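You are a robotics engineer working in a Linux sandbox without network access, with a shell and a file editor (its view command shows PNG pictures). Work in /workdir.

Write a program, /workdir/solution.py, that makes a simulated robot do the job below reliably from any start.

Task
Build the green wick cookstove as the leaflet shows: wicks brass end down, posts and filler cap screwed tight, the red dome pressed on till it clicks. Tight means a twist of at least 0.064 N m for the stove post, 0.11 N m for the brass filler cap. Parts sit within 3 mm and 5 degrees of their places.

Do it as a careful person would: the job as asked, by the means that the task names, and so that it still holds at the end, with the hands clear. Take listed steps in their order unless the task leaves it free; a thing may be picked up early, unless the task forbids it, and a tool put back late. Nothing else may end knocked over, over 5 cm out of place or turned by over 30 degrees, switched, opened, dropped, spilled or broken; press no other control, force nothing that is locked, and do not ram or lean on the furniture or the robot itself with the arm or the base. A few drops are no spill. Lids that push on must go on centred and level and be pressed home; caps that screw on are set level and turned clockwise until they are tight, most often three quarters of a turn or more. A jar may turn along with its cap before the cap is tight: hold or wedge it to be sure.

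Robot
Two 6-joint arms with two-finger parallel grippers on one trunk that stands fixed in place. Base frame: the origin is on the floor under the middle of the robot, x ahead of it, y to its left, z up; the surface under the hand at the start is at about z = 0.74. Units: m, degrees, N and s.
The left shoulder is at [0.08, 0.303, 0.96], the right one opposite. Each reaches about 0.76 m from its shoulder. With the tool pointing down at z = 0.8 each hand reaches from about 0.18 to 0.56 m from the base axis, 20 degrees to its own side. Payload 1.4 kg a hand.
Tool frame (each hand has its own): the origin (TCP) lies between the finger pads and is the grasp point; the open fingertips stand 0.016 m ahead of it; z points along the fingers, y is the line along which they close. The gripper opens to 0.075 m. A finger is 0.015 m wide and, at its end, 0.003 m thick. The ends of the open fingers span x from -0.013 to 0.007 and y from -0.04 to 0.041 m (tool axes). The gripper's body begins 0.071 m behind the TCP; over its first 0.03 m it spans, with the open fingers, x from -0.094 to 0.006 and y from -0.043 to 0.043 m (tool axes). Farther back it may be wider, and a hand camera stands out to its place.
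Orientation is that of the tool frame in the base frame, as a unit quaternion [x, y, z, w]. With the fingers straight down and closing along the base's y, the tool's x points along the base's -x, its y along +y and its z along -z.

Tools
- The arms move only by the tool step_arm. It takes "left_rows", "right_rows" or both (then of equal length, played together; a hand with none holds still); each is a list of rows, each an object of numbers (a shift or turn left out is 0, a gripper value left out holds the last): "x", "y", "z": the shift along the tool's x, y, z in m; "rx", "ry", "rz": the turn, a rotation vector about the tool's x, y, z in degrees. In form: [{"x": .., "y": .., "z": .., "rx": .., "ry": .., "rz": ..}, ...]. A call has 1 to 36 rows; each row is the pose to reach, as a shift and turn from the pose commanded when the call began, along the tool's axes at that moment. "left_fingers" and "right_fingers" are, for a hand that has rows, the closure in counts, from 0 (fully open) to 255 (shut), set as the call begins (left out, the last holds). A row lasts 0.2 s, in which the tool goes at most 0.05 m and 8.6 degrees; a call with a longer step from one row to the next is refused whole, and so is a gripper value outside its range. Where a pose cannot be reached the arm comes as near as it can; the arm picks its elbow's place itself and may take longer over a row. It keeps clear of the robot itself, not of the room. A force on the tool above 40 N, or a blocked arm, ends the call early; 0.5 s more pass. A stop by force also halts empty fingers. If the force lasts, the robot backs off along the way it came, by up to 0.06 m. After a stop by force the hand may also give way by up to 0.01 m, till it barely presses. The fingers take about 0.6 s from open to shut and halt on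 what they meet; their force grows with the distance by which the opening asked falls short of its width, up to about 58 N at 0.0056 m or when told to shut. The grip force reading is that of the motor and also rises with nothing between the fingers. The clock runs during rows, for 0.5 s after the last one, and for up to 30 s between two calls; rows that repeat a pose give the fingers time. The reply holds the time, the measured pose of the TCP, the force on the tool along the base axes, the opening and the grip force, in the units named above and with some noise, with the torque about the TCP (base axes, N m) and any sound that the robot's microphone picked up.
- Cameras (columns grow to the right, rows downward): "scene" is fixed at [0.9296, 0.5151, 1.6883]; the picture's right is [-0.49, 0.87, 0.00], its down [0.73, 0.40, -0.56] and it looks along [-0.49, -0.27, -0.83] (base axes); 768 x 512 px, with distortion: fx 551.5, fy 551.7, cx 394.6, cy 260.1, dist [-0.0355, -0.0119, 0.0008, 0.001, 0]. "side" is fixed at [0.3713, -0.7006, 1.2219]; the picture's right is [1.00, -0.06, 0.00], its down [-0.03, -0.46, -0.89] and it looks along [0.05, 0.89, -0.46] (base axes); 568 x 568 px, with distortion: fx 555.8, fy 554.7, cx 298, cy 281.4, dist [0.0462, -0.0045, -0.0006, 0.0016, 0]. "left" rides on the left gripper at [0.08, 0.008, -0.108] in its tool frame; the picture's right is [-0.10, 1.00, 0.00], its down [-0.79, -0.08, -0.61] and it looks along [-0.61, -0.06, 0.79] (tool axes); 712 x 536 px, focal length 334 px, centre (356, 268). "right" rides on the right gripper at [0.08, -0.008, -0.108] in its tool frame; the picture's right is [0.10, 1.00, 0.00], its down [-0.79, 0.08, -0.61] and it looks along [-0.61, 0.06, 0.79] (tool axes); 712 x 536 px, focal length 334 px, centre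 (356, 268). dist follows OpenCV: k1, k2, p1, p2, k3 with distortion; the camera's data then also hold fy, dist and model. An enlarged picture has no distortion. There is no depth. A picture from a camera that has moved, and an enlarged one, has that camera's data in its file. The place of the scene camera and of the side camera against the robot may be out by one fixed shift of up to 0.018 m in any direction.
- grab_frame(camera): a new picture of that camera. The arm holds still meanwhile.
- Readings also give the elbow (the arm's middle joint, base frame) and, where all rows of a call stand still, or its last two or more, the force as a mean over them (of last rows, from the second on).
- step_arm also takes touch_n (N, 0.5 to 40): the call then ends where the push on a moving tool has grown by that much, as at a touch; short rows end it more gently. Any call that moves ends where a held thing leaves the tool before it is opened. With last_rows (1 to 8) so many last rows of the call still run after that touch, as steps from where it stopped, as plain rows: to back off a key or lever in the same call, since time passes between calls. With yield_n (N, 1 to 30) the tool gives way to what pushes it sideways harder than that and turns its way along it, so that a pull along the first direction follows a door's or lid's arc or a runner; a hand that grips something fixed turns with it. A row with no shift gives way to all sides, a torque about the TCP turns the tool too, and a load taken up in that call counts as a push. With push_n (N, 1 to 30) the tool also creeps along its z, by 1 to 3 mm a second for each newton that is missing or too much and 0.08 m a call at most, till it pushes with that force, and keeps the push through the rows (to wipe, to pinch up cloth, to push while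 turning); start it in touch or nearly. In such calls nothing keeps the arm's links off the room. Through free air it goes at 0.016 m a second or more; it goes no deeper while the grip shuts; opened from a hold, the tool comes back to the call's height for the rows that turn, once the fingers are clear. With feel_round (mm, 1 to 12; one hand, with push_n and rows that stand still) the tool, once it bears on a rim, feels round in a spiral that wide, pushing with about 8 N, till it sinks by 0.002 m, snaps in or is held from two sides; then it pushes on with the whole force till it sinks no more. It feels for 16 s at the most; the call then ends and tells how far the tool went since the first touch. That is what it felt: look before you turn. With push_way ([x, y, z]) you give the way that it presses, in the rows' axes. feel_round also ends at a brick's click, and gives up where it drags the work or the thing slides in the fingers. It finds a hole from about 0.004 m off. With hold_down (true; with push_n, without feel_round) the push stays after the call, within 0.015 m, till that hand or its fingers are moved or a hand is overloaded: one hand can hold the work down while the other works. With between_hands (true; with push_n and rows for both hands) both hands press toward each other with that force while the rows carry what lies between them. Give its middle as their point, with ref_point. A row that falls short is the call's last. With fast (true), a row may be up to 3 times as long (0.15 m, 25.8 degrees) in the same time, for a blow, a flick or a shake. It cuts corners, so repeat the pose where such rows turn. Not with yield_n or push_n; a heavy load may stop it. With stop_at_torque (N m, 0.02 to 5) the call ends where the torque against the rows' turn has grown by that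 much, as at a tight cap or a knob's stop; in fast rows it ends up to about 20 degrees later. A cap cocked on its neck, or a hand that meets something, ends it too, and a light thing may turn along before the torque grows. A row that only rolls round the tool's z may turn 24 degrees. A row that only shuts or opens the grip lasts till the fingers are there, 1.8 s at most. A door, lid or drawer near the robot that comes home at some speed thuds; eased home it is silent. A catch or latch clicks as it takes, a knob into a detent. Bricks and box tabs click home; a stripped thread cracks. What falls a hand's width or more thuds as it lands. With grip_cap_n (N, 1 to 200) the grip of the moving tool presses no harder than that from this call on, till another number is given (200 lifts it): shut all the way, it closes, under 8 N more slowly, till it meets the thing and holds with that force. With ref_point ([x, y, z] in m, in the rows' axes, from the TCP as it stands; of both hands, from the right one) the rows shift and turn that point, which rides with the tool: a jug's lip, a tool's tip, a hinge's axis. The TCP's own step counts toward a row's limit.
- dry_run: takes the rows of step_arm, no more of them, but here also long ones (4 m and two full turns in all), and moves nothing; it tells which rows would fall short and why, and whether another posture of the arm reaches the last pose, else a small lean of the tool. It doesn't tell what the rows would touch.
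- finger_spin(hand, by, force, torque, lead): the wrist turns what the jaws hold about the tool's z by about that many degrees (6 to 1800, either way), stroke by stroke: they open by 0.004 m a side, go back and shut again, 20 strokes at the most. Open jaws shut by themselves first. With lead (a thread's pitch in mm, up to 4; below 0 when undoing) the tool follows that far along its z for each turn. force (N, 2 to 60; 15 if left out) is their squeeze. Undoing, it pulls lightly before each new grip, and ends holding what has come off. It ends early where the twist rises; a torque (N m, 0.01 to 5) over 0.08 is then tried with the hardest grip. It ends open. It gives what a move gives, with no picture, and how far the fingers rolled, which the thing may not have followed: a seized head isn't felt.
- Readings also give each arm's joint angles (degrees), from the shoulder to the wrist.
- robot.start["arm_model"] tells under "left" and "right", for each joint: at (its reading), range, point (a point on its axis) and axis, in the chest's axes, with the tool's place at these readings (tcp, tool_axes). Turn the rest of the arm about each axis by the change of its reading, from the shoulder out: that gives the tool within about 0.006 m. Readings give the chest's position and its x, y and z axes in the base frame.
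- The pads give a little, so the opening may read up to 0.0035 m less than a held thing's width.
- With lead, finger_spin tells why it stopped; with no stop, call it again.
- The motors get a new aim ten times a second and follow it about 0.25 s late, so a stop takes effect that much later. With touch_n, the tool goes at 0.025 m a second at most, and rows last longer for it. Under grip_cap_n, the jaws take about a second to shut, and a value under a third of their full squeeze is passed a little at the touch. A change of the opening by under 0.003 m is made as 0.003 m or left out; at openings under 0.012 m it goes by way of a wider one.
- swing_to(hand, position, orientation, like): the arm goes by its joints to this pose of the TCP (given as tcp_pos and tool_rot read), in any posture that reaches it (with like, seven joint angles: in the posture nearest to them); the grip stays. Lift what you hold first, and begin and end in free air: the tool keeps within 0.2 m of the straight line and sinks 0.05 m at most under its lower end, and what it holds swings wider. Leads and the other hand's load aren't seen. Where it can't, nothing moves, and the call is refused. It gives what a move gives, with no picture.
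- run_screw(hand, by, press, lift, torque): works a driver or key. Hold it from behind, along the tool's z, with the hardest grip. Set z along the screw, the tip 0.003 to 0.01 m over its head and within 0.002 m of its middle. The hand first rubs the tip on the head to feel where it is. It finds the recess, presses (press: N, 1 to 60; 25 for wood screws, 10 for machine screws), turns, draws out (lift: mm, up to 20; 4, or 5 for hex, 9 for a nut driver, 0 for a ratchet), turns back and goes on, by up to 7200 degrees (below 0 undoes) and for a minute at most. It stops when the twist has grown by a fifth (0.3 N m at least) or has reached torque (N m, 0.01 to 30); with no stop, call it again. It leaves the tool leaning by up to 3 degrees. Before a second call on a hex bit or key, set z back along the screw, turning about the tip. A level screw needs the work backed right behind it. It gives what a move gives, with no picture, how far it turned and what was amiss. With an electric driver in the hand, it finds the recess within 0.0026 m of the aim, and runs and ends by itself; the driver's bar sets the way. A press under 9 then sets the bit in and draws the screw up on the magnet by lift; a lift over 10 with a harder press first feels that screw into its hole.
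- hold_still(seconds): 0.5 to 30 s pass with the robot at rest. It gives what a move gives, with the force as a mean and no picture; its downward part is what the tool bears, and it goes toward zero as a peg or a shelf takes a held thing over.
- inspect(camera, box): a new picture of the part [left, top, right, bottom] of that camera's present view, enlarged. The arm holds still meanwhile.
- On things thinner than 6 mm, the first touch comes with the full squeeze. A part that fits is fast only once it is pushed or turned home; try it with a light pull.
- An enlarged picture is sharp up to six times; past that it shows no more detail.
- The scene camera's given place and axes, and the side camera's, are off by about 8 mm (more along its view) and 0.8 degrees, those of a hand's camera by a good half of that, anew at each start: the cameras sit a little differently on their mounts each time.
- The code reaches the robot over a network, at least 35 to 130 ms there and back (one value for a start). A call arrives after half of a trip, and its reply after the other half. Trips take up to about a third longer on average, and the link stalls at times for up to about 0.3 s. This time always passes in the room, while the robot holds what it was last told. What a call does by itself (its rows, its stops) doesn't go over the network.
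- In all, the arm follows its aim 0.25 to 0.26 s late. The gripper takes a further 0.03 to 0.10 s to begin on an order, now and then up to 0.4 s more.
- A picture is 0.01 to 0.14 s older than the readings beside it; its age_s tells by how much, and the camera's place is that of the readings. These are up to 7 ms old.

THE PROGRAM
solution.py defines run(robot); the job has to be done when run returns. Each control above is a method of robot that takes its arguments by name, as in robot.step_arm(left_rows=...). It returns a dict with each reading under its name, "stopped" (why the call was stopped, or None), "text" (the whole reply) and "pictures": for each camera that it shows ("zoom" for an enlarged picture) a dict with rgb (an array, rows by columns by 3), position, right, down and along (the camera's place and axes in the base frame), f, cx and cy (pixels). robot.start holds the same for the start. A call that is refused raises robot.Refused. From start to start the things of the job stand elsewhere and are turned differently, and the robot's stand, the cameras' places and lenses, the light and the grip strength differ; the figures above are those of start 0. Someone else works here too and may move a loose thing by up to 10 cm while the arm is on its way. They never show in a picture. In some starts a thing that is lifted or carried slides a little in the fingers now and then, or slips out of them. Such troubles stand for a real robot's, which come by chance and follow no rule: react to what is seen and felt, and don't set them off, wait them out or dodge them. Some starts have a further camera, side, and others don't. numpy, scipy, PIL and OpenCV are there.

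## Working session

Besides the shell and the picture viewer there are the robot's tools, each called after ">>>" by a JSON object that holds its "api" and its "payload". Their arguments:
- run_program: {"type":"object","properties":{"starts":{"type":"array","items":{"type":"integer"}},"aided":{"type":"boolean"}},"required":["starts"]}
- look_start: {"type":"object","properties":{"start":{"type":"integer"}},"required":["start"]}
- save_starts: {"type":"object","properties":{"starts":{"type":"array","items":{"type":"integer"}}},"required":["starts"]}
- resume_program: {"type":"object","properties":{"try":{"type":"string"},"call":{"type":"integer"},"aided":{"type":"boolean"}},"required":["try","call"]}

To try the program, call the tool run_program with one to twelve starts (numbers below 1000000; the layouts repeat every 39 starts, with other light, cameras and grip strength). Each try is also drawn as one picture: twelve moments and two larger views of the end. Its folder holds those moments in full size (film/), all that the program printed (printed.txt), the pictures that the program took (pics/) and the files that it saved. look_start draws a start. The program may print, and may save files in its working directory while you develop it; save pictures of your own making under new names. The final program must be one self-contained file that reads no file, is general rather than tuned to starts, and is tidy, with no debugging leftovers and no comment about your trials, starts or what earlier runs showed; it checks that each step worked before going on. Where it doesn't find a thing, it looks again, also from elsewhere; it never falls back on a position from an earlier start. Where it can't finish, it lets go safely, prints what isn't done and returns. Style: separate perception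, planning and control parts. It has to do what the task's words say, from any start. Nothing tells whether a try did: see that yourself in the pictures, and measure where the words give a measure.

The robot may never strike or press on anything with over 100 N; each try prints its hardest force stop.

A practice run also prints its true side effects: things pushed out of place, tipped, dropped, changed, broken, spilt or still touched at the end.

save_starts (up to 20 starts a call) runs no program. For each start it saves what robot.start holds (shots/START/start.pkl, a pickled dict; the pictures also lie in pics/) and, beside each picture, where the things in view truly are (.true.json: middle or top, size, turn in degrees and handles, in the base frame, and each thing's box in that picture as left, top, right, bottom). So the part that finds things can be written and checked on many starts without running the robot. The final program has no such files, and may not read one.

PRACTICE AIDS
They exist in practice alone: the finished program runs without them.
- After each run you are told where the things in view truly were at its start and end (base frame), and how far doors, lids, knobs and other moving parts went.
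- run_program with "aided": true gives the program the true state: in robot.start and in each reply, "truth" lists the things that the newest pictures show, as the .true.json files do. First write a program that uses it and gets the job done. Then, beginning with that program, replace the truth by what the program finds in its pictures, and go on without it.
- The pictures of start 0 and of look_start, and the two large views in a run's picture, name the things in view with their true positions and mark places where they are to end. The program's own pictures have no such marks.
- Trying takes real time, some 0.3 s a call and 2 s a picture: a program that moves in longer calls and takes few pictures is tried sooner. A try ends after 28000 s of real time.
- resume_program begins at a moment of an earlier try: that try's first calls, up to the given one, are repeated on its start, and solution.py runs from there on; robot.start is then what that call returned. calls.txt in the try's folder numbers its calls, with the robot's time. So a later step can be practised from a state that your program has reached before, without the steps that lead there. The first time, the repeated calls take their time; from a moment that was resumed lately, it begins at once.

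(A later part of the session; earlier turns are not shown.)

```bash
cd /workdir && cat src/kin.py src/shapes.py src/parts.py
```

```text
import numpy as np
from scipy.spatial.transform import Rotation

UP = np.array([0.0, 0.0, 1.0])
CAMERA, CAMERA_PITCH = np.array([0.0798, 0.0, -0.1077]), 37.73


def unit(v):
    v = np.asarray(v, float)
    return v / np.linalg.norm(v)


def rot(vector):
    """Rotation matrix of a rotation vector in radians."""
    x, y, z = vector
    angle = np.sqrt(x * x + y * y + z * z)
    k = np.array([[0.0, -z, y], [z, 0.0, -x], [-y, x, 0.0]])
    if angle < 1e-9:
        return np.eye(3) + k
    return np.eye(3) + np.sin(angle) / angle * k + (1 - np.cos(angle)) / angle ** 2 * (k @ k)


def rotvec(matrix):
    return Rotation.from_matrix(matrix).as_rotvec()


def rot_z(degrees):
    return rot([0, 0, np.radians(degrees)])


def pose(position=(0, 0, 0), axes=None):
    t = np.eye(4)
    t[:3, 3] = position
    if axes is not None:
        t[:3, :3] = axes
    return t


def inv(t):
    return pose(-t[:3, :3].T @ t[:3, 3], t[:3, :3].T)


def apply(t, points):
    return np.asarray(points, float) @ t[:3, :3].T + t[:3, 3]


def blend(a, b, share):
    return pose(a[:3, 3] + share * (b[:3, 3] - a[:3, 3]), a[:3, :3] @ rot(share * rotvec(a[:3, :3].T @ b[:3, :3])))


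def raised(t, height):
    return pose(height * UP) @ t


def bearing(vector):
    return np.degrees(np.arctan2(vector[1], vector[0]))


def wrap(degrees):
    return (degrees + 180.0) % 360.0 - 180.0


def tool_axes(heading, lean):
    """Jaws level, fingers leaning from straight down toward the compass heading (degrees)."""
    s, c = np.sin(np.radians(lean)), np.cos(np.radians(lean))
    return rot_z(heading) @ np.array([[-c, 0, s], [0, 1, 0], [-s, 0, -c]])


class Kinematics:
    """One arm. Angles in degrees: swing, shoulder, elbow, wrist pitch, wrist yaw, roll."""
    UPPER, FORE, FORE_SIDE, WRIST, HAND, CRANK, SHOULDER = 0.264, 0.245, 0.06, 0.074, 0.1663, 0.044, 0.02
    LOW = np.array([-148.0, -88.0, 2.0, -88.0, -88.0, -118.0])
    HIGH = np.array([148.0, 118.0, 175.0, 88.0, 88.0, 118.0])

    def __init__(self, side):
        self.sign = 1.0 if side == 'left' else -1.0
        self.base = np.array([0.06, 0.3 * self.sign, 0.96])

    def camera_mount(self):
        axes = rot_z(5.59 * self.sign) @ rot([0, -np.radians(CAMERA_PITCH), 0]) @ rot_z(90)
        return pose(CAMERA + (0, 0.0078 * self.sign, 0), axes)

    def from_readings(self, a):
        return np.array([-self.sign * a[0], a[1], a[3], a[4], self.sign * (a[5] - 90.0), self.sign * a[6]])

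    def frames(self, q):
        """Points and axes of the six joints, and the tool's pose."""
        q = np.radians(q)
        r = rot([0, 0, q[0]])
        points, axes = [self.base], [UP]
        p = self.base + r @ [self.SHOULDER, 0, 0]
        for angle, link in ((q[1], (0, 0, self.UPPER)), (q[2], (-self.FORE_SIDE, 0, self.FORE)), (q[3], (0, 0, self.WRIST))):
            points.append(p)
            axes.append(r[:, 1])
            r = r @ rot([0, angle, 0])
            p = p + r @ link
        points.append(p)
        axes.append(-r[:, 0])
        r = r @ rot([-q[4], 0, 0])
        points.append(p)
        axes.append(-r[:, 2])
        r = r @ rot([0, 0, -q[5]])
        return np.array(points), np.array(axes), pose(p + r @ [self.CRANK, 0, self.HAND], r)

    def forward(self, q):
        return self.frames(q)[2]

    def inverse(self, t):
        """Joint angles for a tool pose, and the slack left in the arm's stretch (m, below 0: out of reach)."""
        r = t[:3, :3]
        w = t[:3, 3] - r @ [self.CRANK, 0, self.HAND] - self.base
        swing = np.arctan2(w[1], w[0])
        r = rot([0, 0, -swing]) @ r
        yaw = np.arcsin(np.clip(r[1, 2], -1, 1))
        pitch = np.arctan2(r[0, 2], r[2, 2]) % (2 * np.pi)
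        rest = (rot([0, pitch, 0]) @ rot([-yaw, 0, 0])).T @ r
        roll = -np.arctan2(rest[1, 0], rest[0, 0])
        out = np.hypot(w[0], w[1]) - self.SHOULDER - self.WRIST * np.sin(pitch)
        high = w[2] - self.WRIST * np.cos(pitch)
        fore, span = np.hypot(self.FORE, self.FORE_SIDE), np.hypot(out, high)
        bend = np.arccos(np.clip((span ** 2 - self.UPPER ** 2 - fore ** 2) / (2 * self.UPPER * fore), -1, 1))
        shoulder = np.arctan2(out, high) - np.arctan2(fore * np.sin(bend), self.UPPER + fore * np.cos(bend))
        elbow = bend + np.arctan2(self.FORE_SIDE, self.FORE)
        return np.degrees([swing, shoulder, elbow, pitch - shoulder - elbow, yaw, roll]), self.UPPER + fore - span
from kin import *
from scipy.spatial import ConvexHull
from copy import copy

MM = 1e-3

# How the colour (r, g, b) steps when going from outside a thing's outline into it.
ANY, DARK, GREEN, WHITE, BRASS, RED = ((0, 0, 0), (-1, -1, -1), (-1, 1, 0), (0, 0, 1), (1, 0.3, -1.3), (1, -1, 0))


class Edges:
    """Points on edges, with the edge's direction, the way out of the thing, a weight and a colour step."""
    FIELDS = ('point', 'along', 'out', 'weight', 'step')

    def __init__(self, point, along, out, weight, step):
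        n = len(point)
        self.point = np.reshape(point, (n, 3))
        self.along, self.out, self.step = (np.broadcast_to(np.asarray(v, float), (n, 3)) for v in (along, out, step))
        self.weight = np.broadcast_to(np.asarray(weight, float), (n,))

    def __getitem__(self, keep):
        return Edges(*(getattr(self, f)[keep] for f in self.FIELDS))

    def __len__(self):
        return len(self.point)

    def moved(self, t):
        r = t[:3, :3].T
        return Edges(apply(t, self.point), self.along @ r, self.out @ r, self.weight, self.step)

    @classmethod
    def join(cls, many):
        many = list(many) or [Edges(np.zeros((0, 3)), UP, UP, 0, ANY)]
        return cls(*(np.concatenate([getattr(e, f) for e in many]) for f in cls.FIELDS))


def line_edges(a, b, out, weight, step, gap):
    n = int(np.linalg.norm(b - a) / gap)
    share = ((np.arange(n) + 0.5) / max(n, 1))[:, None]
    return Edges(a + share * (b - a), unit(b - a), out, weight, step)


class Lathe:
    """A solid turned about an upright axis. The profile holds (radius, height, weight of that edge) in mm and
    runs with the solid on its left. A weight below 0 counts only where the edge is part of the outline."""

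    def __init__(self, profile, step=ANY, at=(0, 0), sides=1.0, solid=True):
        profile = np.array(profile, float)
        self.rz, self.weight = profile[:, :2] * MM, profile[:, 2]
        self.at, self.step, self.sides, self.solid = np.array([at[0], at[1], 0.0]) * MM, np.array(step, float), sides, solid
        run = np.diff(self.rz, axis=0)
        self.normal = np.c_[run[:, 1], -run[:, 0]] / np.linalg.norm(run, axis=1)[:, None]
        self.level = np.sum(self.normal * self.rz[:-1], axis=1)

    def shifted(self, shift):
        other = copy(self)
        other.at = self.at + np.asarray(shift) * MM
        return other

    def edges(self, eye, gap):
        e = eye - self.at
        found = []
        for i, ((r, z), weight) in enumerate(zip(self.rz, self.weight)):
            if weight == 0 or r == 0:
                continue
            n = int(np.clip(2 * np.pi * r / gap, 10, 160))
            a = (np.arange(n) + 0.5) * 2 * np.pi / n
            radial = np.c_[np.cos(a), np.sin(a), np.zeros(n)]
            pair = [(i - 1) % len(self.normal), i % len(self.normal)]
            facing = [self.normal[k, 0] * (radial @ e) + self.normal[k, 1] * e[2] > self.level[k] for k in pair]
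            outline = facing[0] != facing[1]
            out = self.normal[pair].sum(axis=0)
            ring = Edges(self.at + r * radial + z * UP, radial[:, [1, 0, 2]] * [-1, 1, 0], out[0] * radial + out[1] * UP,
                         abs(weight), outline[:, None] * self.step)
            found.append(ring[outline | (facing[0] & (weight > 0))])
        for k, (nr, nz) in enumerate(self.normal):
            cosine = (self.level[k] - nz * e[2]) / (nr * np.hypot(e[0], e[1]) + 1e-12)
            if self.sides and nr > 0.5 and abs(cosine) < 1:
                for a in np.arctan2(e[1], e[0]) + np.arccos(cosine) * np.array([-1, 1]):
                    radial = np.array([np.cos(a), np.sin(a), 0.0])
                    ends = [self.at + r * radial + z * UP for r, z in self.rz[k:k + 2]]
                    found.append(line_edges(*ends, nr * radial + nz * UP, self.sides, self.step, gap))
        return found

    def hides(self, eye, points):
        hidden = np.zeros(len(points), bool)
        if not self.solid:
            return hidden
        p = points - self.at
        d = eye - points
        d = d / np.linalg.norm(d, axis=1)[:, None]
        aa, bb, cc = d[:, 0] ** 2 + d[:, 1] ** 2, p[:, 0] * d[:, 0] + p[:, 1] * d[:, 1], p[:, 0] ** 2 + p[:, 1] ** 2
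        near = np.flatnonzero(cc - np.minimum(bb, 0) ** 2 / (aa + 1e-12) < (self.rz[:, 0].max() + 1e-6) ** 2)
        if len(near) == 0:
            return hidden
        aa, bb, cc, pz, dz = (v[near, None] for v in (aa, bb, cc, p[:, 2], d[:, 2]))
        nr, nz = self.normal.T
        k0, k1 = self.level - nz * pz, nz * dz
        a, b, c = nr ** 2 * aa - k1 ** 2, nr ** 2 * bb + k0 * k1, nr ** 2 * cc - k0 ** 2
        spread = np.where(nr == 0, 0.0, b * b - a * c)
        run = np.diff(self.rz, axis=0)
        for sign in (-1, 1):
            t = (-b + sign * np.sqrt(np.abs(spread))) / (a + 1e-18)
            dr, dh = np.sqrt(np.abs(aa * t * t + 2 * bb * t + cc)) - self.rz[:-1, 0], pz + t * dz - self.rz[:-1, 1]
            share = (dr * run[:, 0] + dh * run[:, 1]) / np.sum(run ** 2, axis=1)
            hit = (spread >= 0) & (t > 0.7 * MM) & (share >= 0) & (share <= 1) & (np.abs(dr * nr + dh * nz) < 1e-5)
            hidden[near] |= hit.any(axis=1)
        return hidden


class Spot(Lathe):
    """A flat round patch, such as the mouth of a hole, whose colour steps all round."""

    def __init__(self, radius, height, step, at=(0, 0), weight=1.0):
        super().__init__([(radius, height - 0.1, 0), (radius, height, weight), (0, height, 0)], step, at, 0, False)

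    def edges(self, eye, gap):
        return [Edges(e.point, e.along, (e.point - self.at) * [1, 1, 0], e.weight, self.step) for e in super().edges(eye, gap)]


class Hull:
    """A convex solid given by its corners in mm."""

    def __init__(self, corners, step=ANY, weight=1.0, crease=0.0):
        self.corners = np.array(corners, float) * MM
        self.step, self.weight, self.crease = np.array(step, float), weight, crease
        hull = ConvexHull(self.corners)
        self.planes = hull.equations
        self.lines = [(np.intersect1d(hull.simplices[i], hull.simplices[k]), i, k)
                      for i, around in enumerate(hull.neighbors) for k in around
                      if i < k and self.planes[i, :3] @ self.planes[k, :3] < 0.9999]

    def edges(self, eye, gap):
        facing = self.planes[:, :3] @ eye + self.planes[:, 3] > 0
        found = []
        for ends, i, k in self.lines:
            outline = facing[i] != facing[k]
            weight = self.weight if outline else self.crease * facing[i]
            if weight:
                found.append(line_edges(*self.corners[ends], self.planes[i, :3] + self.planes[k, :3], weight, self.step * outline, gap))
        return found

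    def hides(self, eye, points):
        d = eye - points
        rate = d / np.linalg.norm(d, axis=1)[:, None] @ self.planes[:, :3].T
        t = -(points @ self.planes[:, :3].T + self.planes[:, 3]) / np.where(rate == 0, 1e-12, rate)
        enter, leave = np.where(rate < 0, t, 0).max(axis=1), np.where(rate >= 0, t, np.inf).min(axis=1)
        return (leave > enter + 0.7 * MM) & (enter < np.linalg.norm(d, axis=1))


class Wire:
    """A chain of straight outline edges (corners in mm) that hides nothing."""

    def __init__(self, corners, out, step):
        self.corners, self.out, self.step = np.array(corners, float) * MM, np.array(out, float), step

    def edges(self, eye, gap):
        return [line_edges(a, b, self.out, 1.0, self.step, gap / 2) for a, b in zip(self.corners, self.corners[1:])]

    def hides(self, eye, points):
        return np.zeros(len(points), bool)


def box(x, y, z, turn=0.0, **style):
    return Hull([rot_z(turn) @ [a, b, c] for a in x for b in y for c in z], **style)


def polar(radius, degrees):
    return radius * np.array([np.cos(np.radians(degrees)), np.sin(np.radians(degrees))])


def hidden_by(bodies, eye, points):
    """Which points lie behind any of the bodies, each given as (solids, pose)."""
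    hidden = np.zeros(len(points), bool)
    for solids, t in bodies:
        back = inv(t)
        e, p = apply(back, eye), apply(back, points)
        for solid in solids:
            hidden |= solid.hides(e, p)
    return hidden
from shapes import *
from functools import cached_property, lru_cache

TABLE = 0.74
TUBES = [polar(36.76, 22.5 + 45 * k) for k in range(8)]
STUDS = [polar(87.9, a) for a in (-30, 90, 210)]
FINS = (30, 150, 270)
PEG, NECK = polar(92.5, 30), polar(92.5, -90)
WICK_HOLES = [(36.0 * x, 40.0 * y) for y in (-0.5, 0.5) for x in (-1.5, -0.5, 0.5, 1.5)]
POST_HOLES = [(46.0 * x, 0.0) for x in (-1, 0, 1)]


def bulk(radius, low, high, at=(0, 0), bore=-1e3, half=(0, 0), turn=0.0):
    """An upright room-taker in mm: a rounded box, a rod or a tube."""
    return np.r_[np.array([at[0], at[1], half[0], half[1], bore, radius, low, high]) * MM, np.radians(turn)]


class Model:
    """How a thing looks and what room it takes. Its origin is the middle of its foot."""

    def __init__(self, name, body, bulks, details=()):
        self.name, self.body, self.details, self.bulks = name, body, list(details), np.array(bulks)
        self.solids = self.body + self.details
        self.height = self.bulks[:, 7].max()
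        self.radius = np.max(np.hypot(*self.bulks[:, :2].T) + np.hypot(*self.bulks[:, 2:4].T) + self.bulks[:, 5])
        self.middle = UP * self.height / 2


def tank_model():
    body = [Lathe([(0, 0, 0), (112.1, 0, -0.3), (114.1, 6.8, -0.5), (114.1, 9.4, -0.5), (112.2, 9.5, 0), (112.2, 47.6, -1),
                   (108.6, 54.7, -1), (99.4, 56.3, -1), (0, 56.3, 0)], GREEN),
            Lathe([(0, 91.4, 0), (64, 91.4, 1), (64, 100.9, 1), (60.7, 100.9, 1), (60.7, 95, 0.5), (25.8, 95, 0.3),
                   (25.8, 98.7, 0.3), (21.8, 104, 1), (0, 104, 0)]),
            Lathe([(0, 56, 0), (42, 56, 0), (42, 91.4, 0), (0, 91.4, 0)], sides=0)]
    details = [Lathe([(0, 55.3, 0), (5.85, 55.3, 1), (5.85, 63.3, -1), (4.85, 64.3, -1), (0, 64.3, 0)], WHITE, PEG),
               Lathe([(0, 55.3, 0), (10.2, 55.3, 0.5), (10.2, 66.5, -1), (9.5, 67.2, -1), (0, 67.2, 0)], BRASS, NECK),
               Spot(8.2, 67.2, (-1, 0, 1), NECK),
               Hull([rot_z(135) @ [r, *(polar(13.4, a) + (0, 74.6))] for r in (121, 130.8) for a in range(0, 360, 30)], DARK, 0.7)]
    for at in TUBES:
        details += [Lathe([(0, 95, 0), (5.96, 95, 0.7), (5.96, 100.9, 1), (0, 100.9, 0)], BRASS, at), Spot(3.9, 100.9, DARK, at)]
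    details += [Lathe([(0, 55.3, 0), (2.45, 55.3, 1), (2.45, 66, -1), (1.45, 67, -1), (0, 67, 0)], WHITE, at) for at in STUDS]
    bulks = [bulk(113, 0, 56), bulk(43, 56, 95), bulk(64, 91, 101), bulk(24, 95, 104), bulk(6, 56, 64.5, PEG), bulk(10.2, 56, 67.2, NECK),
             bulk(3, 71, 78, polar(85, 135), half=(40, 0), turn=135), bulk(5, 61, 88, polar(126, 135), half=(0, 9), turn=135)]
    return Model('tank', body, bulks + [bulk(2.5, 56, 67, at) for at in STUDS], details)


def block_model(name, width, height, holes, bore):
    return Model(name, [box((-75, 75), (-width / 2, width / 2), (0, height), crease=1.0)] + [Spot(bore, height, ANY, at, 0.5) for at in holes],
                 [bulk(0, 0, height, half=(75, width / 2))])


def tube_model(name, radius, height, step=ANY):
    bore = radius - 0.5
    return Model(name, [Lathe([(bore, 0, 1), (radius, 0, 1), (radius, height, 1), (bore, height, 1), (bore, 0, 1)], step)],
                 [bulk(radius + 0.4, 0, height, bore=bore - 0.4)])


def ring_model():
    body = [Lathe([(67.9, 0, 0.5), (105, 0, 0.5), (105, 2.7, 1), (67.9, 2.7, 1), (67.9, 0, 0.5)], DARK)]
    fin = [(71, 2.7), (102.5, 2.7), (102.5, 19.5), (98.4, 24.3), (40.3, 24.3), (40.3, 12.2)]
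    details = [Lathe([(4.6, 0, 0), (8, 0, 0), (8, 2.7, 0), (4.6, 2.7, -1), (4.6, 0, 0)], DARK, at, 0, False) for at in STUDS]
    details += [Hull([rot_z(a) @ [r, y, z] for r, z in fin for y in (-2.3, 2.3)], DARK) for a in FINS]
    return Model('pot ring', body, [bulk(105, 0, 2.7, bore=68)] + [bulk(2.3, 3, 24.3, polar(71.4, a), half=(29, 0), turn=a) for a in FINS], details)


TANK = tank_model()
RING = ring_model()
WICK_BLOCK = block_model('wick block', 84, 35.8, WICK_HOLES, 4.45)
POST_BLOCK = block_model('post block', 62, 35, POST_HOLES, 7.8)
WICK = Model('wick', [Lathe([(0, 0, 0), (2.6, 0, -1), (3.66, 2, -1), (3.66, 39.7, 0.5), (0, 39.7, 0)], BRASS),
                      Lathe([(0, 39.7, 0), (3.9, 39.7, 0), (3.9, 67.7, -1), (3.07, 70, 1), (0, 70, 0)], WHITE)], [bulk(4, 0, 70)])
POST = Model('post', [Lathe([(0, 0, 0), (7, 0, 1), (7, 142, 1), (0, 142, 0)], DARK),
                      Lathe([(0, 142, 0), (3.5, 142, 0.5), (3.5, 151.5, -1), (1.5, 156, 1), (0, 156, 0)])], [bulk(7, 0, 142), bulk(3.5, 142, 156)])
INNER = tube_model('inner sleeve', 28.7, 65)
OUTER = tube_model('outer sleeve', 46.2, 80)
SHIELD = tube_model('heat shield', 59.4, 95, GREEN)
SPREADER = Model('flame spreader', [Lathe([(0, 8, 0), (31, 8, 1), (31, 10.5, 1), (7, 10.5, 0.4), (7, 26, 0.7), (5, 28, 0.7), (0, 28, 0)])],
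                 [bulk(31, 0, 10.5), bulk(7, 10.5, 28)])
CAP = Model('filler cap', [Lathe([(0, 0, 0), (14.1, 0, 1), (14.1, 14.2, -1), (13.3, 15.6, -1), (0, 15.6, 0)], BRASS)], [bulk(14.1, 0, 15.6)])
DOME = Model('red dome', [Lathe([(0, 0, 0), (10.5, 0, 1), (10.5, 16, 0.7), (6, 21.1, 0.7), (0, 21.1, 0)], RED)], [bulk(10.5, 0, 21.1)])
STOCK = {WICK_BLOCK: (WICK, WICK_HOLES), POST_BLOCK: (POST, POST_HOLES)}
HOLE_FLOOR = 8.0


def stock_solids(model):
    """The parts that stand in a full block."""
    part, holes = STOCK.get(model, (None, ()))
    return [solid.shifted((*at, HOLE_FLOOR)) for at in holes for solid in part.solids]


@lru_cache(maxsize=None)
def hand_solids(width):
    """Generous bodies of the gripper's parts, in the tool's axes, for an opening in whole mm."""
    solids = [box((-94, 6), (-50, 50), (-101, -66))]
    knee = [(8, -1, -13), (8, 8, -13), (-28, -1, -13), (-28, 5, -13)]
    for corners in ([(8, -1, 18), (8, 3, 18), (-7, -1, 18), (-7, 3, 18)], [(8, -1, -66), (8, 34, -66), (-80, -1, -66), (-80, 20, -66)]):
        solids += [Hull([(x, side * (y + width / 2), z) for x, y, z in corners + knee]) for side in (1, -1)]
    return solids


def finger_outlines(width):
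    lines = [([(7, 1.38, 15), (7, 6.56, -13.3), (7, 15.6, -35)], (0, 1, 0)),
             ([(6, 0, 16), (-5.25, 0, 16), (-15.3, 0, 6), (-35.7, 0, -25)], (0, -1, 0)),
             ([(7, 0.2, 13.2), (7, 2, 13.2)], (0, 0, 1))]
    return [Wire([(x, side * (y + width / MM / 2), z) for x, y, z in corners], np.multiply(out, (1, side, 1)), DARK)
            for corners, out in lines for side in (1, -1)]
```

```bash
cd /workdir && cat src/vision.py src/belief.py src/finding.py
```

```text
from shapes import *
import cv2
from scipy.linalg import block_diag

GOOD_FIT = 0.5


class Picture:
    """A picture without distortion, and the camera's place as the robot gave it."""

    def __init__(self, data):
        rgb = np.asarray(data['rgb'])
        self.f, self.centre = data['f'], np.array([data['cx'], data['cy']], float)
        if 'dist' in data:
            k = np.array([[self.f, 0, data['cx'] - 0.5], [0, data.get('fy', self.f), data['cy'] - 0.5], [0, 0, 1]])
            square = k.copy()
            square[1, 1] = self.f
            rgb = cv2.undistort(rgb, k, np.array(data['dist'], float), None, square)
        self.rgb = rgb
        self.size = np.array(rgb.shape[1::-1])
        self.smooth = cv2.GaussianBlur(rgb.astype(np.float32), (0, 0), 0.6)
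        u, _, v = np.linalg.svd(np.array([data['right'], data['down'], data['along']]).T)
        self.given = pose(data['position'], u @ v)

    def pixels(self, points):
        """Where points, given in the camera's axes, show."""
        return points[..., :2] / np.maximum(points[..., 2:], 1e-3) * self.f + self.centre

    def rays(self, pixels):
        xy = (np.asarray(pixels, float) - self.centre) / self.f
        return np.concatenate([xy, np.ones(xy.shape[:-1] + (1,))], axis=-1)

    def inside(self, pixels, margin=3):
        return np.all((pixels > margin) & (pixels < self.size - margin), axis=-1)

    def sample(self, pixels, image=None):
        image = self.smooth if image is None else image
        flat = (pixels - 0.5).astype(np.float32).reshape(-1, 2)
        padded = np.concatenate([flat, np.zeros((-len(flat) % 512 + 512, 2), np.float32)]).reshape(-1, 512, 2)
        values = cv2.remap(image, padded, None, cv2.INTER_LINEAR, borderMode=cv2.BORDER_REPLICATE)
        return values.reshape((-1,) + image.shape[2:])[:len(flat)].reshape(pixels.shape[:-1] + image.shape[2:])

    def normals(self, edges):
        """The edges' normals in the picture, pointing out of the thing."""
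        at = self.pixels(edges.point)
        along, out = (self.pixels(edges.point + 1e-4 * v) - at for v in (edges.along, edges.out))
        normal = along[:, ::-1] * [1, -1] / (np.linalg.norm(along, axis=1)[:, None] + 1e-12)
        return normal * np.where(np.sum(normal * out, axis=1) < 0, -1, 1)[:, None]

    def contrast(self, edges, reach):
        """How strongly the picture steps at each whole pixel along each edge's normal."""
        at, normal = self.pixels(edges.point), self.normals(edges)
        spots = at[:, None] + np.arange(-reach - 2, reach + 3)[None, :, None] * normal[:, None]
        along = (normal[:, ::-1] * [1, -1])[:, None]
        colour = sum(self.sample(spots + k * along) for k in (-1.2, 0, 1.2)) / 3
        inward = (colour[:, :-2] - colour[:, 2:]) / 2
        grey = inward.mean(axis=2, keepdims=True)
        size = np.sqrt(np.sum(grey ** 2 + 4 * (inward - grey) ** 2, axis=2) / 3)
        wrong_way = np.sum(inward * edges.step[:, None], axis=2) < 0
        return size * np.where(wrong_way, 0.25, 1.0) * self.inside(spots[:, 1:-1], 2)


def visible_edges(picture, solids, t, others=(), gap=6.0):
    """The edges of a thing at pose t (camera's axes) that nothing hides, in the camera's axes."""
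    eye = inv(t)[:3, 3]
    edges = Edges.join(e for s in solids for e in s.edges(eye, gap * np.linalg.norm(eye) / picture.f)).moved(t)
    edges = edges[(edges.point[:, 2] > 0.02) & picture.inside(picture.pixels(edges.point))]
    return edges[~hidden_by([(solids, t)] + list(others), np.zeros(3), edges.point)]


def nudge(t, step):
    """The pose shifted and turned along its own axes."""
    return t @ pose(step[:3], rot(step[3:]))


def offset(a, b):
    """The step that nudges pose a to pose b."""
    d = inv(a) @ b
    return np.r_[d[:3, 3], rotvec(d[:3, :3])]


def spread(shift, turn):
    """Covariance of a pose from standard deviations in mm and degrees."""
    return np.diag(np.r_[np.broadcast_to(shift, 3) * MM, np.radians(np.broadcast_to(turn, 3))] ** 2)


def carry(t):
    """Matrix that turns a step of the frame t into the same step of the frame that t is given in."""
    r, (x, y, z) = t[:3, :3], t[:3, 3]
    return np.block([[r, np.array([[0, -z, y], [z, 0, -x], [-y, x, 0]]) @ r], [np.zeros((3, 3)), r]])


def edge_rates(picture, edges, normal, t):
    """How many pixels each edge point moves along its normal for each unit of a step of the pose t."""
    p = edges.point
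    push = np.c_[normal, -np.sum(normal * p[:, :2], axis=1) / p[:, 2]] * (picture.f / p[:, 2:])
    return np.c_[push @ t[:3, :3], np.cross(p - t[:3, 3], push) @ t[:3, :3]]


def edge_candidates(picture, edges, reach, count=4):
    """The offsets of the strongest steps along each normal, and how much each is to be believed."""
    c = picture.contrast(edges, reach)
    before, mid, after = c[:, :-2], c[:, 1:-1], c[:, 2:]
    peak = np.where((mid >= before) & (mid > after) & (mid > 1.5), mid, 0)
    best = np.argsort(-peak, axis=1)[:, :count]
    place = np.arange(-reach, reach + 1) + 0.5 * (before - after) / np.minimum(before - 2 * mid + after, -1e-6)
    strength = np.take_along_axis(peak, best, 1)
    return np.where(strength > 0, np.take_along_axis(place, best, 1), 0), strength ** 2 / (strength ** 2 + 5.0 ** 2)


class Fit:
    """A thing's pose in the camera's axes, what the picture alone tells of it, and how well the edges agree (0 to 1)."""

    def __init__(self, t, information=np.zeros((6, 6)), pull=np.zeros(6), score=0.0, count=0):
        self.pose, self.information, self.pull, self.score, self.count = t, information, pull, score, count
        self.good = score > GOOD_FIT


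def refine(picture, solids, start, covariance, others=(), blur=(4.0, 2.5, 1.5, 1.0, 0.7), prior=None):
    """Pulls a model's edges onto the picture's, trusting ever nearer edges only. All outlines may show a little too wide."""
    t, prior = start, start if prior is None else prior
    facet = 0.15 * MM * picture.f / np.linalg.norm(start[:3, 3])
    belief = block_diag(np.linalg.inv(covariance), (0.2 + facet / 3) ** -2)
    for width in np.hypot(blur, 0.6 * facet):
        edges = visible_edges(picture, solids, t, others)
        if len(edges) < 8:
            return Fit(start)
        place, trust = edge_candidates(picture, edges, int(np.ceil(2.5 * width)) + 1)
        rates = np.c_[edge_rates(picture, edges, picture.normals(edges), t), np.ones(len(edges))]
        share = edges.weight / (0.8 * width) ** 2 * min(1.0, 120.0 / len(edges))
        step, away = np.zeros(7), np.r_[offset(prior, t), 0]
        for _ in range(6):
            miss = place - (rates @ step)[:, None]
            near = trust * np.exp(-0.5 * (miss / width) ** 2)
            weight = near / (near.sum(axis=1, keepdims=True) + 0.15) * share[:, None]
            normal = rates.T @ (rates * weight.sum(axis=1)[:, None])
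            step = np.linalg.solve(normal + belief, rates.T @ np.sum(weight * place, axis=1) - belief @ away)
        t = nudge(t, step[:6])
    score = np.average((trust * np.exp(-0.5 * miss ** 2 / (1.2 ** 2 + facet ** 2))).max(axis=1), weights=edges.weight)
    information = normal[:6, :6] - np.outer(normal[6, :6], normal[6, :6]) / (normal[6, 6] + belief[6, 6])
    return Fit(t, information, (belief @ (away + step))[:6], score, len(edges))


def step_size(picture, spots, normal, step, stride, image=None):
    """How clearly (0 to 1) the picture steps across these spots."""
    inward = picture.sample(spots - stride * normal, image) - picture.sample(spots + stride * normal, image)
    grey = inward.mean(axis=-1, keepdims=True)
    size = np.sqrt(np.sum(grey ** 2 + 4 * (inward - grey) ** 2, axis=-1) / 3)
    size *= np.where(np.sum(inward * step, axis=-1) < 0, 0.2, 1.0) * picture.inside(spots)
    return size / (size + 15)


def slide(picture, edges, t, reach, keep=2):
    """The poses, swung about the camera by up to reach pixels, at which the model's edges lie best on the picture's."""
    edges = edges[::len(edges) // 250 + 1]
    stride = max(1.5, reach / 24)
    grid = np.arange(-reach, reach + 0.1, stride)
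    shifts = np.stack(np.meshgrid(grid, grid), axis=-1)
    at = picture.pixels(edges.point)
    soft = cv2.GaussianBlur(picture.smooth, (0, 0), 0.7 * stride)
    total = (step_size(picture, at + shifts[:, :, None], picture.normals(edges), edges.step, stride, soft) @ edges.weight).astype(np.float32)
    peaks = np.argwhere(total == cv2.dilate(total, np.ones((5, 5))))
    peaks = peaks[np.argsort(-total[tuple(peaks.T)])[:keep]]
    middle = at.mean(axis=0)
    return [pose(axes=rot(np.cross(unit(picture.rays(middle)), unit(picture.rays(middle + shifts[tuple(p)]))))) @ t for p in peaks]


def match(picture, solids, t, covariance, others=()):
    """The best fit of a model that is expected at pose t, give or take the covariance."""
    edges = visible_edges(picture, solids, t, others)
    if len(edges) < 8:
        return Fit(t)
    rates = edge_rates(picture, edges, picture.normals(edges), t)
    doubt = np.percentile(np.sqrt(np.sum(rates @ covariance * rates, axis=1)), 80)
    starts = [t] if doubt < 1.5 else slide(picture, edges, t, min(3 * doubt + 3, 140))
    widest = np.clip(doubt / 2, 2.5, 9.0)
    blur = np.geomspace(widest, 0.7, int(np.log(widest / 0.7) / 0.42) + 1)
    return max((refine(picture, solids, start, 2 * covariance, others, blur, t) for start in starts), key=lambda fit: fit.score)


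def best_turns(picture, details, t, turns, others=()):
    """The turns of a thing about its axis, best first, by how well its details lie on the picture's edges."""
    def clarity(turn):
        edges = visible_edges(picture, details, t @ pose(axes=rot_z(turn)), others, gap=3.0)
        return np.sum(edges.weight * (step_size(picture, picture.pixels(edges.point), picture.normals(edges), edges.step, 1.8) - 0.3))
    return sorted(turns, key=clarity, reverse=True)
from vision import *
from scipy.linalg import block_diag


class Frame:
    """A pose that rides on a parent frame, or stands in the base frame."""

    def __init__(self, local, parent=None):
        self.local, self.parent, self.slot = local, parent, None

    @property
    def pose(self):
        return self.local if self.parent is None else self.parent.pose @ self.local

    def twists(self, size):
        """How the frame moves in the base frame with each of the unknowns."""
        twists = np.zeros((6, size)) if self.parent is None else self.parent.twists(size)
        twists[:, self.slot] += carry(self.pose)
        return twists

    def correct(self, step):
        self.local = nudge(self.local, step)


class Thing(Frame):
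    def __init__(self, model, local, parent=None):
        super().__init__(local, parent)
        self.model, self.seat = model, None

    def rides_on(self, other):
        return self is other or isinstance(self.parent, Thing) and self.parent.rides_on(other)


class Tool:
    """An arm's tool frame. The joints read wrong by a lasting error and by one that changes as they turn (degrees)."""
    LASTING = np.array([0.6, 0.6, 0.6, 2.5, 2.5, 2.5])
    PASSING = np.array([0.1, 0.17, 0.2, 0.3, 0.22, 0.22])
    MEMORY = np.array([0.5, 25.0, 30.0, 30.0, 10.0, 10.0])

    def __init__(self, kin, q):
        self.kin, self.q, self.lasting, self.passing, self.slot = kin, q, np.zeros(6), np.zeros(6), None

    @property
    def error(self):
        return self.lasting + self.passing

    @property
    def pose(self):
        return self.kin.forward(self.q + self.error)

    def twists(self, size):
        points, axes, _ = self.kin.frames(self.q + self.error)
        twists = np.zeros((6, size))
        twists[:, self.slot] = np.tile(np.radians(np.c_[np.cross(points, axes), axes].T), 2)
        return twists

    def correct(self, step):
        self.lasting, self.passing = self.lasting + step[:6], self.passing + step[6:]


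class Belief:
    """A Kalman filter over the arms' errors, the cameras' mounts and the poses of all things, standing or held."""

    def __init__(self):
        self.frames, self.covariance = [], np.zeros((0, 0))

    def enrol(self, frame, covariance):
        size = len(self.covariance)
        frame.slot = slice(size, size + len(covariance))
        self.frames.append(frame)
        self.covariance = block_diag(self.covariance, covariance)
        return frame

    def rates(self, frame, against):
        """How the frame's pose against another frame (None: the base) changes with the unknowns, in its own axes."""
        size = len(self.covariance)
        return carry(inv(frame.pose)) @ (frame.twists(size) - (0 if against is None else against.twists(size)))

    def relative(self, frame, against):
        """The frame's pose in the axes of another, and its covariance."""
        rates = self.rates(frame, against)
        return inv(against.pose) @ frame.pose, rates @ self.covariance @ rates.T

    def sight(self, camera, frame, fit, floor):
        """Takes in a picture's fit, trusting it no further than the covariance floor."""
        temper = np.linalg.inv(np.eye(6) + fit.information @ floor)
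        information, pull = temper @ fit.information, temper @ fit.pull
        total = np.zeros(len(self.covariance))
        for _ in range(3):
            rates = self.rates(frame, camera)
            miss = offset(fit.pose, inv(camera.pose) @ frame.pose) - rates @ total
            gain = self.covariance @ rates.T @ np.linalg.inv(np.eye(6) + information @ rates @ self.covariance @ rates.T)
            step = gain @ (pull - information @ miss) - total
            total += step
            for f in self.frames:
                f.correct(step[f.slot])
        self.covariance -= gain @ information @ rates @ self.covariance
        self.covariance = (self.covariance + self.covariance.T) / 2

    def moved(self, tool, q):
        """The arm's joints have turned to these readings."""
        kept = np.exp(-np.abs(q - tool.q) / tool.MEMORY)
        slot = slice(tool.slot.start + 6, tool.slot.stop)
        self.covariance[slot] *= kept[:, None]
        self.covariance[:, slot] *= kept
        self.covariance[slot, slot] += np.diag(tool.PASSING ** 2 * (1 - kept ** 2))
        tool.q, tool.passing = q, tool.passing * kept

    def loosen(self, frame, covariance):
        """The frame may have moved by that much."""
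        self.covariance[frame.slot, frame.slot] += covariance

    def attach(self, frame, parent):
        """The frame stays where it is and rides on that parent from now on."""
        rates = self.rates(frame, parent)
        self.covariance[frame.slot] = rates @ self.covariance
        self.covariance[:, frame.slot] = self.covariance @ rates.T
        frame.local, frame.parent = frame.pose if parent is None else inv(parent.pose) @ frame.pose, parent

    def reset(self, frame, local, parent, covariance):
        """Forgets all that was known of the frame."""
        self.covariance[frame.slot] = 0
        self.covariance[:, frame.slot] = 0
        self.loosen(frame, covariance)
        frame.local, frame.parent = local, parent
from belief import *
from parts import *

CELL = 2 * MM


def ramp(value, low, high):
    return np.clip((value - low) / (high - low), 0, 1)


def circle(radius, count=48):
    """Points round a circle (mm), each with the direction of its normal (degrees)."""
    return [(*polar(radius, a), a) for a in np.arange(count) * 360 / count]


def rectangle(length, width):
    return ([(x, side * width / 2, 90) for x in np.linspace(-0.45, 0.45, 14) * length for side in (-1, 1)]
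            + [(side * length / 2, y, 0) for y in np.linspace(-0.4, 0.4, 8) * width for side in (-1, 1)])


# Colours go by brightness, redness and blueness against the table's, all as logarithms.
COLOURS = {'green': lambda l, r, b: ramp(-r, 0.2, 0.4),
           'red': lambda l, r, b: ramp(r, 0.35, 0.6) * ramp(b, -0.1, 0.05),
           'brass': lambda l, r, b: ramp(-b, 0.1, 0.4) * ramp(r, -0.25, -0.1),
           'wood': lambda l, r, b: ramp(r, 0.07, 0.17) * ramp(-b, -0.1, 0.0),
           'black': lambda l, r, b: ramp(b - l, 0.3, 0.8) * ramp(r, -0.4, -0.25),
           'steel': lambda l, r, b: ramp(b, 0.03, 0.15) * ramp(r, -0.35, -0.22) * ramp(l, -0.8, -0.5),
           'dull': lambda l, r, b: ramp(-l, 0.0, 0.35) * ramp(r, -0.3, -0.15) * ramp(-b, -0.25, -0.15),
           'table': lambda l, r, b: ramp(-np.hypot(r, b), -0.16, -0.08) * ramp(-abs(l), -0.7, -0.4)}


class Mark:
    """What gives a thing away from above: a level outline at some height (mm), its colour inside and the table round it."""

    def __init__(self, height, outline, colour, inside, around, turns=(0,)):
        self.height, self.colour, self.turns = height * MM, colour, turns
        self.outline, self.inside, self.around = (np.array(points, float) for points in (outline, inside, around))


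MARKS = {TANK: Mark(52, circle(111), 'green', circle(100), circle(135)),
         SHIELD: Mark(95, circle(59.4), 'green', circle(55), circle(72)),
         OUTER: Mark(80, circle(46.2), 'dull', circle(41), circle(58)),
         INNER: Mark(65, circle(28.7), 'dull', circle(24), circle(40)),
         SPREADER: Mark(9.5, circle(31), 'steel', circle(23), circle(40)),
         CAP: Mark(13, circle(14.1, 24), 'brass', circle(10, 12), circle(26, 24)),
         DOME: Mark(13, circle(10.5, 24), 'red', circle(5, 8), circle(24, 24)),
         RING: Mark(3, circle(105) + circle(68, 32), 'black', circle(75) + circle(97), circle(118) + circle(40)),
         WICK_BLOCK: Mark(35.8, rectangle(150, 84), 'wood', rectangle(134, 68), rectangle(180, 114), range(0, 180, 4)),
         POST_BLOCK: Mark(35, rectangle(150, 62), 'wood', rectangle(134, 46), rectangle(180, 92), range(0, 180, 4))}


class View:
    """A picture with the camera's pose in the base frame and the bodies, in the camera's axes, that ride in front of it."""

    def __init__(self, picture, camera, screens=(), frame=None):
        self.picture, self.camera, self.screens, self.frame = picture, camera, list(screens), frame
        self.mask = np.ones(picture.rgb.shape[:2], np.float32)
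        for solids, t in self.screens:
            for corners in (apply(t, s.corners) for s in solids):
                cv2.fillConvexPoly(self.mask, cv2.convexHull(np.clip(picture.pixels(corners), -3e4, 3e4).astype(np.int32)), 0.0)

    def look_down(self, xs, ys, height):
        """The picture laid onto a level plane, and where it shows that plane."""
        x, y = np.meshgrid(xs, ys)
        points = apply(inv(self.camera), np.stack([x, y, np.full_like(x, TABLE + height)], axis=-1))
        pixels = self.picture.pixels(points)
        seen = self.picture.inside(pixels) * (points[..., 2] > 0.03) * self.picture.sample(pixels, self.mask)
        return self.picture.sample(pixels), seen.astype(np.float32)

    @cached_property
    def table_colour(self):
        image, seen = self.look_down(np.arange(0.3, 0.85, 0.005), np.arange(-0.45, 0.7, 0.005), 0)
        logs = np.log(image[seen > 0.5] + 8)
        hue = np.c_[logs[:, 0] - logs[:, 1], logs[:, 2] - logs[:, 1]]
        weight = (hue[:, 0] > -0.05) * (hue[:, 0] < 0.35) * (hue[:, 1] < -0.12) * ramp(logs[:, 1], 4.0, 4.5) + 1e-6
        middle = np.array([0.12, -0.3])
        for width in (0.15, 0.08, 0.05, 0.04):
            near = weight * np.exp(-0.5 * np.sum((hue - middle) ** 2, axis=1) / width ** 2) + 1e-12
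            middle = near @ hue / near.sum()
        return near @ logs / near.sum()

    def colour(self, name, rgb):
        logs = np.log(rgb + 8) - self.table_colour
        return COLOURS[name](logs.mean(axis=-1), logs[..., 0] - logs[..., 1], logs[..., 2] - logs[..., 1]).astype(np.float32)


def propose(view, mark, low, high, keep=5):
    """The likeliest places (likeness, pose) of a thing standing on the table between the corners low and high."""
    pad = int(np.abs(mark.around[:, :2]).max() * 1.45 * MM / CELL)
    xs, ys = (np.arange(a - pad * CELL, b + pad * CELL, CELL) for a, b in zip(low, high))
    image, seen = view.look_down(xs, ys, mark.height)
    logs = np.log(image + 12)
    slope_x, slope_y = (cv2.Sobel(logs, cv2.CV_32F, *order, scale=1 / 8) for order in ((1, 0), (0, 1)))
    steps = []
    for a in np.radians(np.arange(0, 180, 15)):
        across, along = (np.linalg.norm(u * slope_x + v * slope_y, axis=2) for u, v in ((np.cos(a), np.sin(a)), (-np.sin(a), np.cos(a))))
        size = np.maximum(across - along, 0).astype(np.float32)
        steps.append(cv2.dilate(size / (size + 0.06) * seen, np.ones((3, 3))) + 0.25 * (1 - seen))
    inside, around = (view.colour(name, image) * seen + 0.3 * (1 - seen) for name in (mark.colour, 'table'))

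    def gather(points, turn, layer):
        cells = np.round(points[:, :2] @ rot_z(turn)[:2, :2].T * MM / CELL).astype(int) + pad
        return sum(layer(normal + turn)[j:j + len(ys) - 2 * pad, i:i + len(xs) - 2 * pad] for (i, j), normal in zip(cells, points[:, 2])) / len(points)

    best, best_turn = 0, 0
    for turn in mark.turns:
        likeness = (gather(mark.outline, turn, lambda a: steps[round(a / 15) % 12]) * (0.15 + gather(mark.inside, turn, lambda a: inside))
                    * (0.15 + np.minimum(gather(mark.around, turn, lambda a: around), 0.55)))
        best, best_turn = np.maximum(best, likeness), np.where(likeness > best, turn, best_turn)
    peaks = np.argwhere(best == cv2.dilate(best, np.ones((13, 13))))
    peaks = peaks[np.argsort(-best[tuple(peaks.T)])[:keep]]
    return [(best[j, i], pose([xs[i + pad], ys[j + pad], TABLE], rot_z(best_turn[j, i]))) for j, i in peaks]
```

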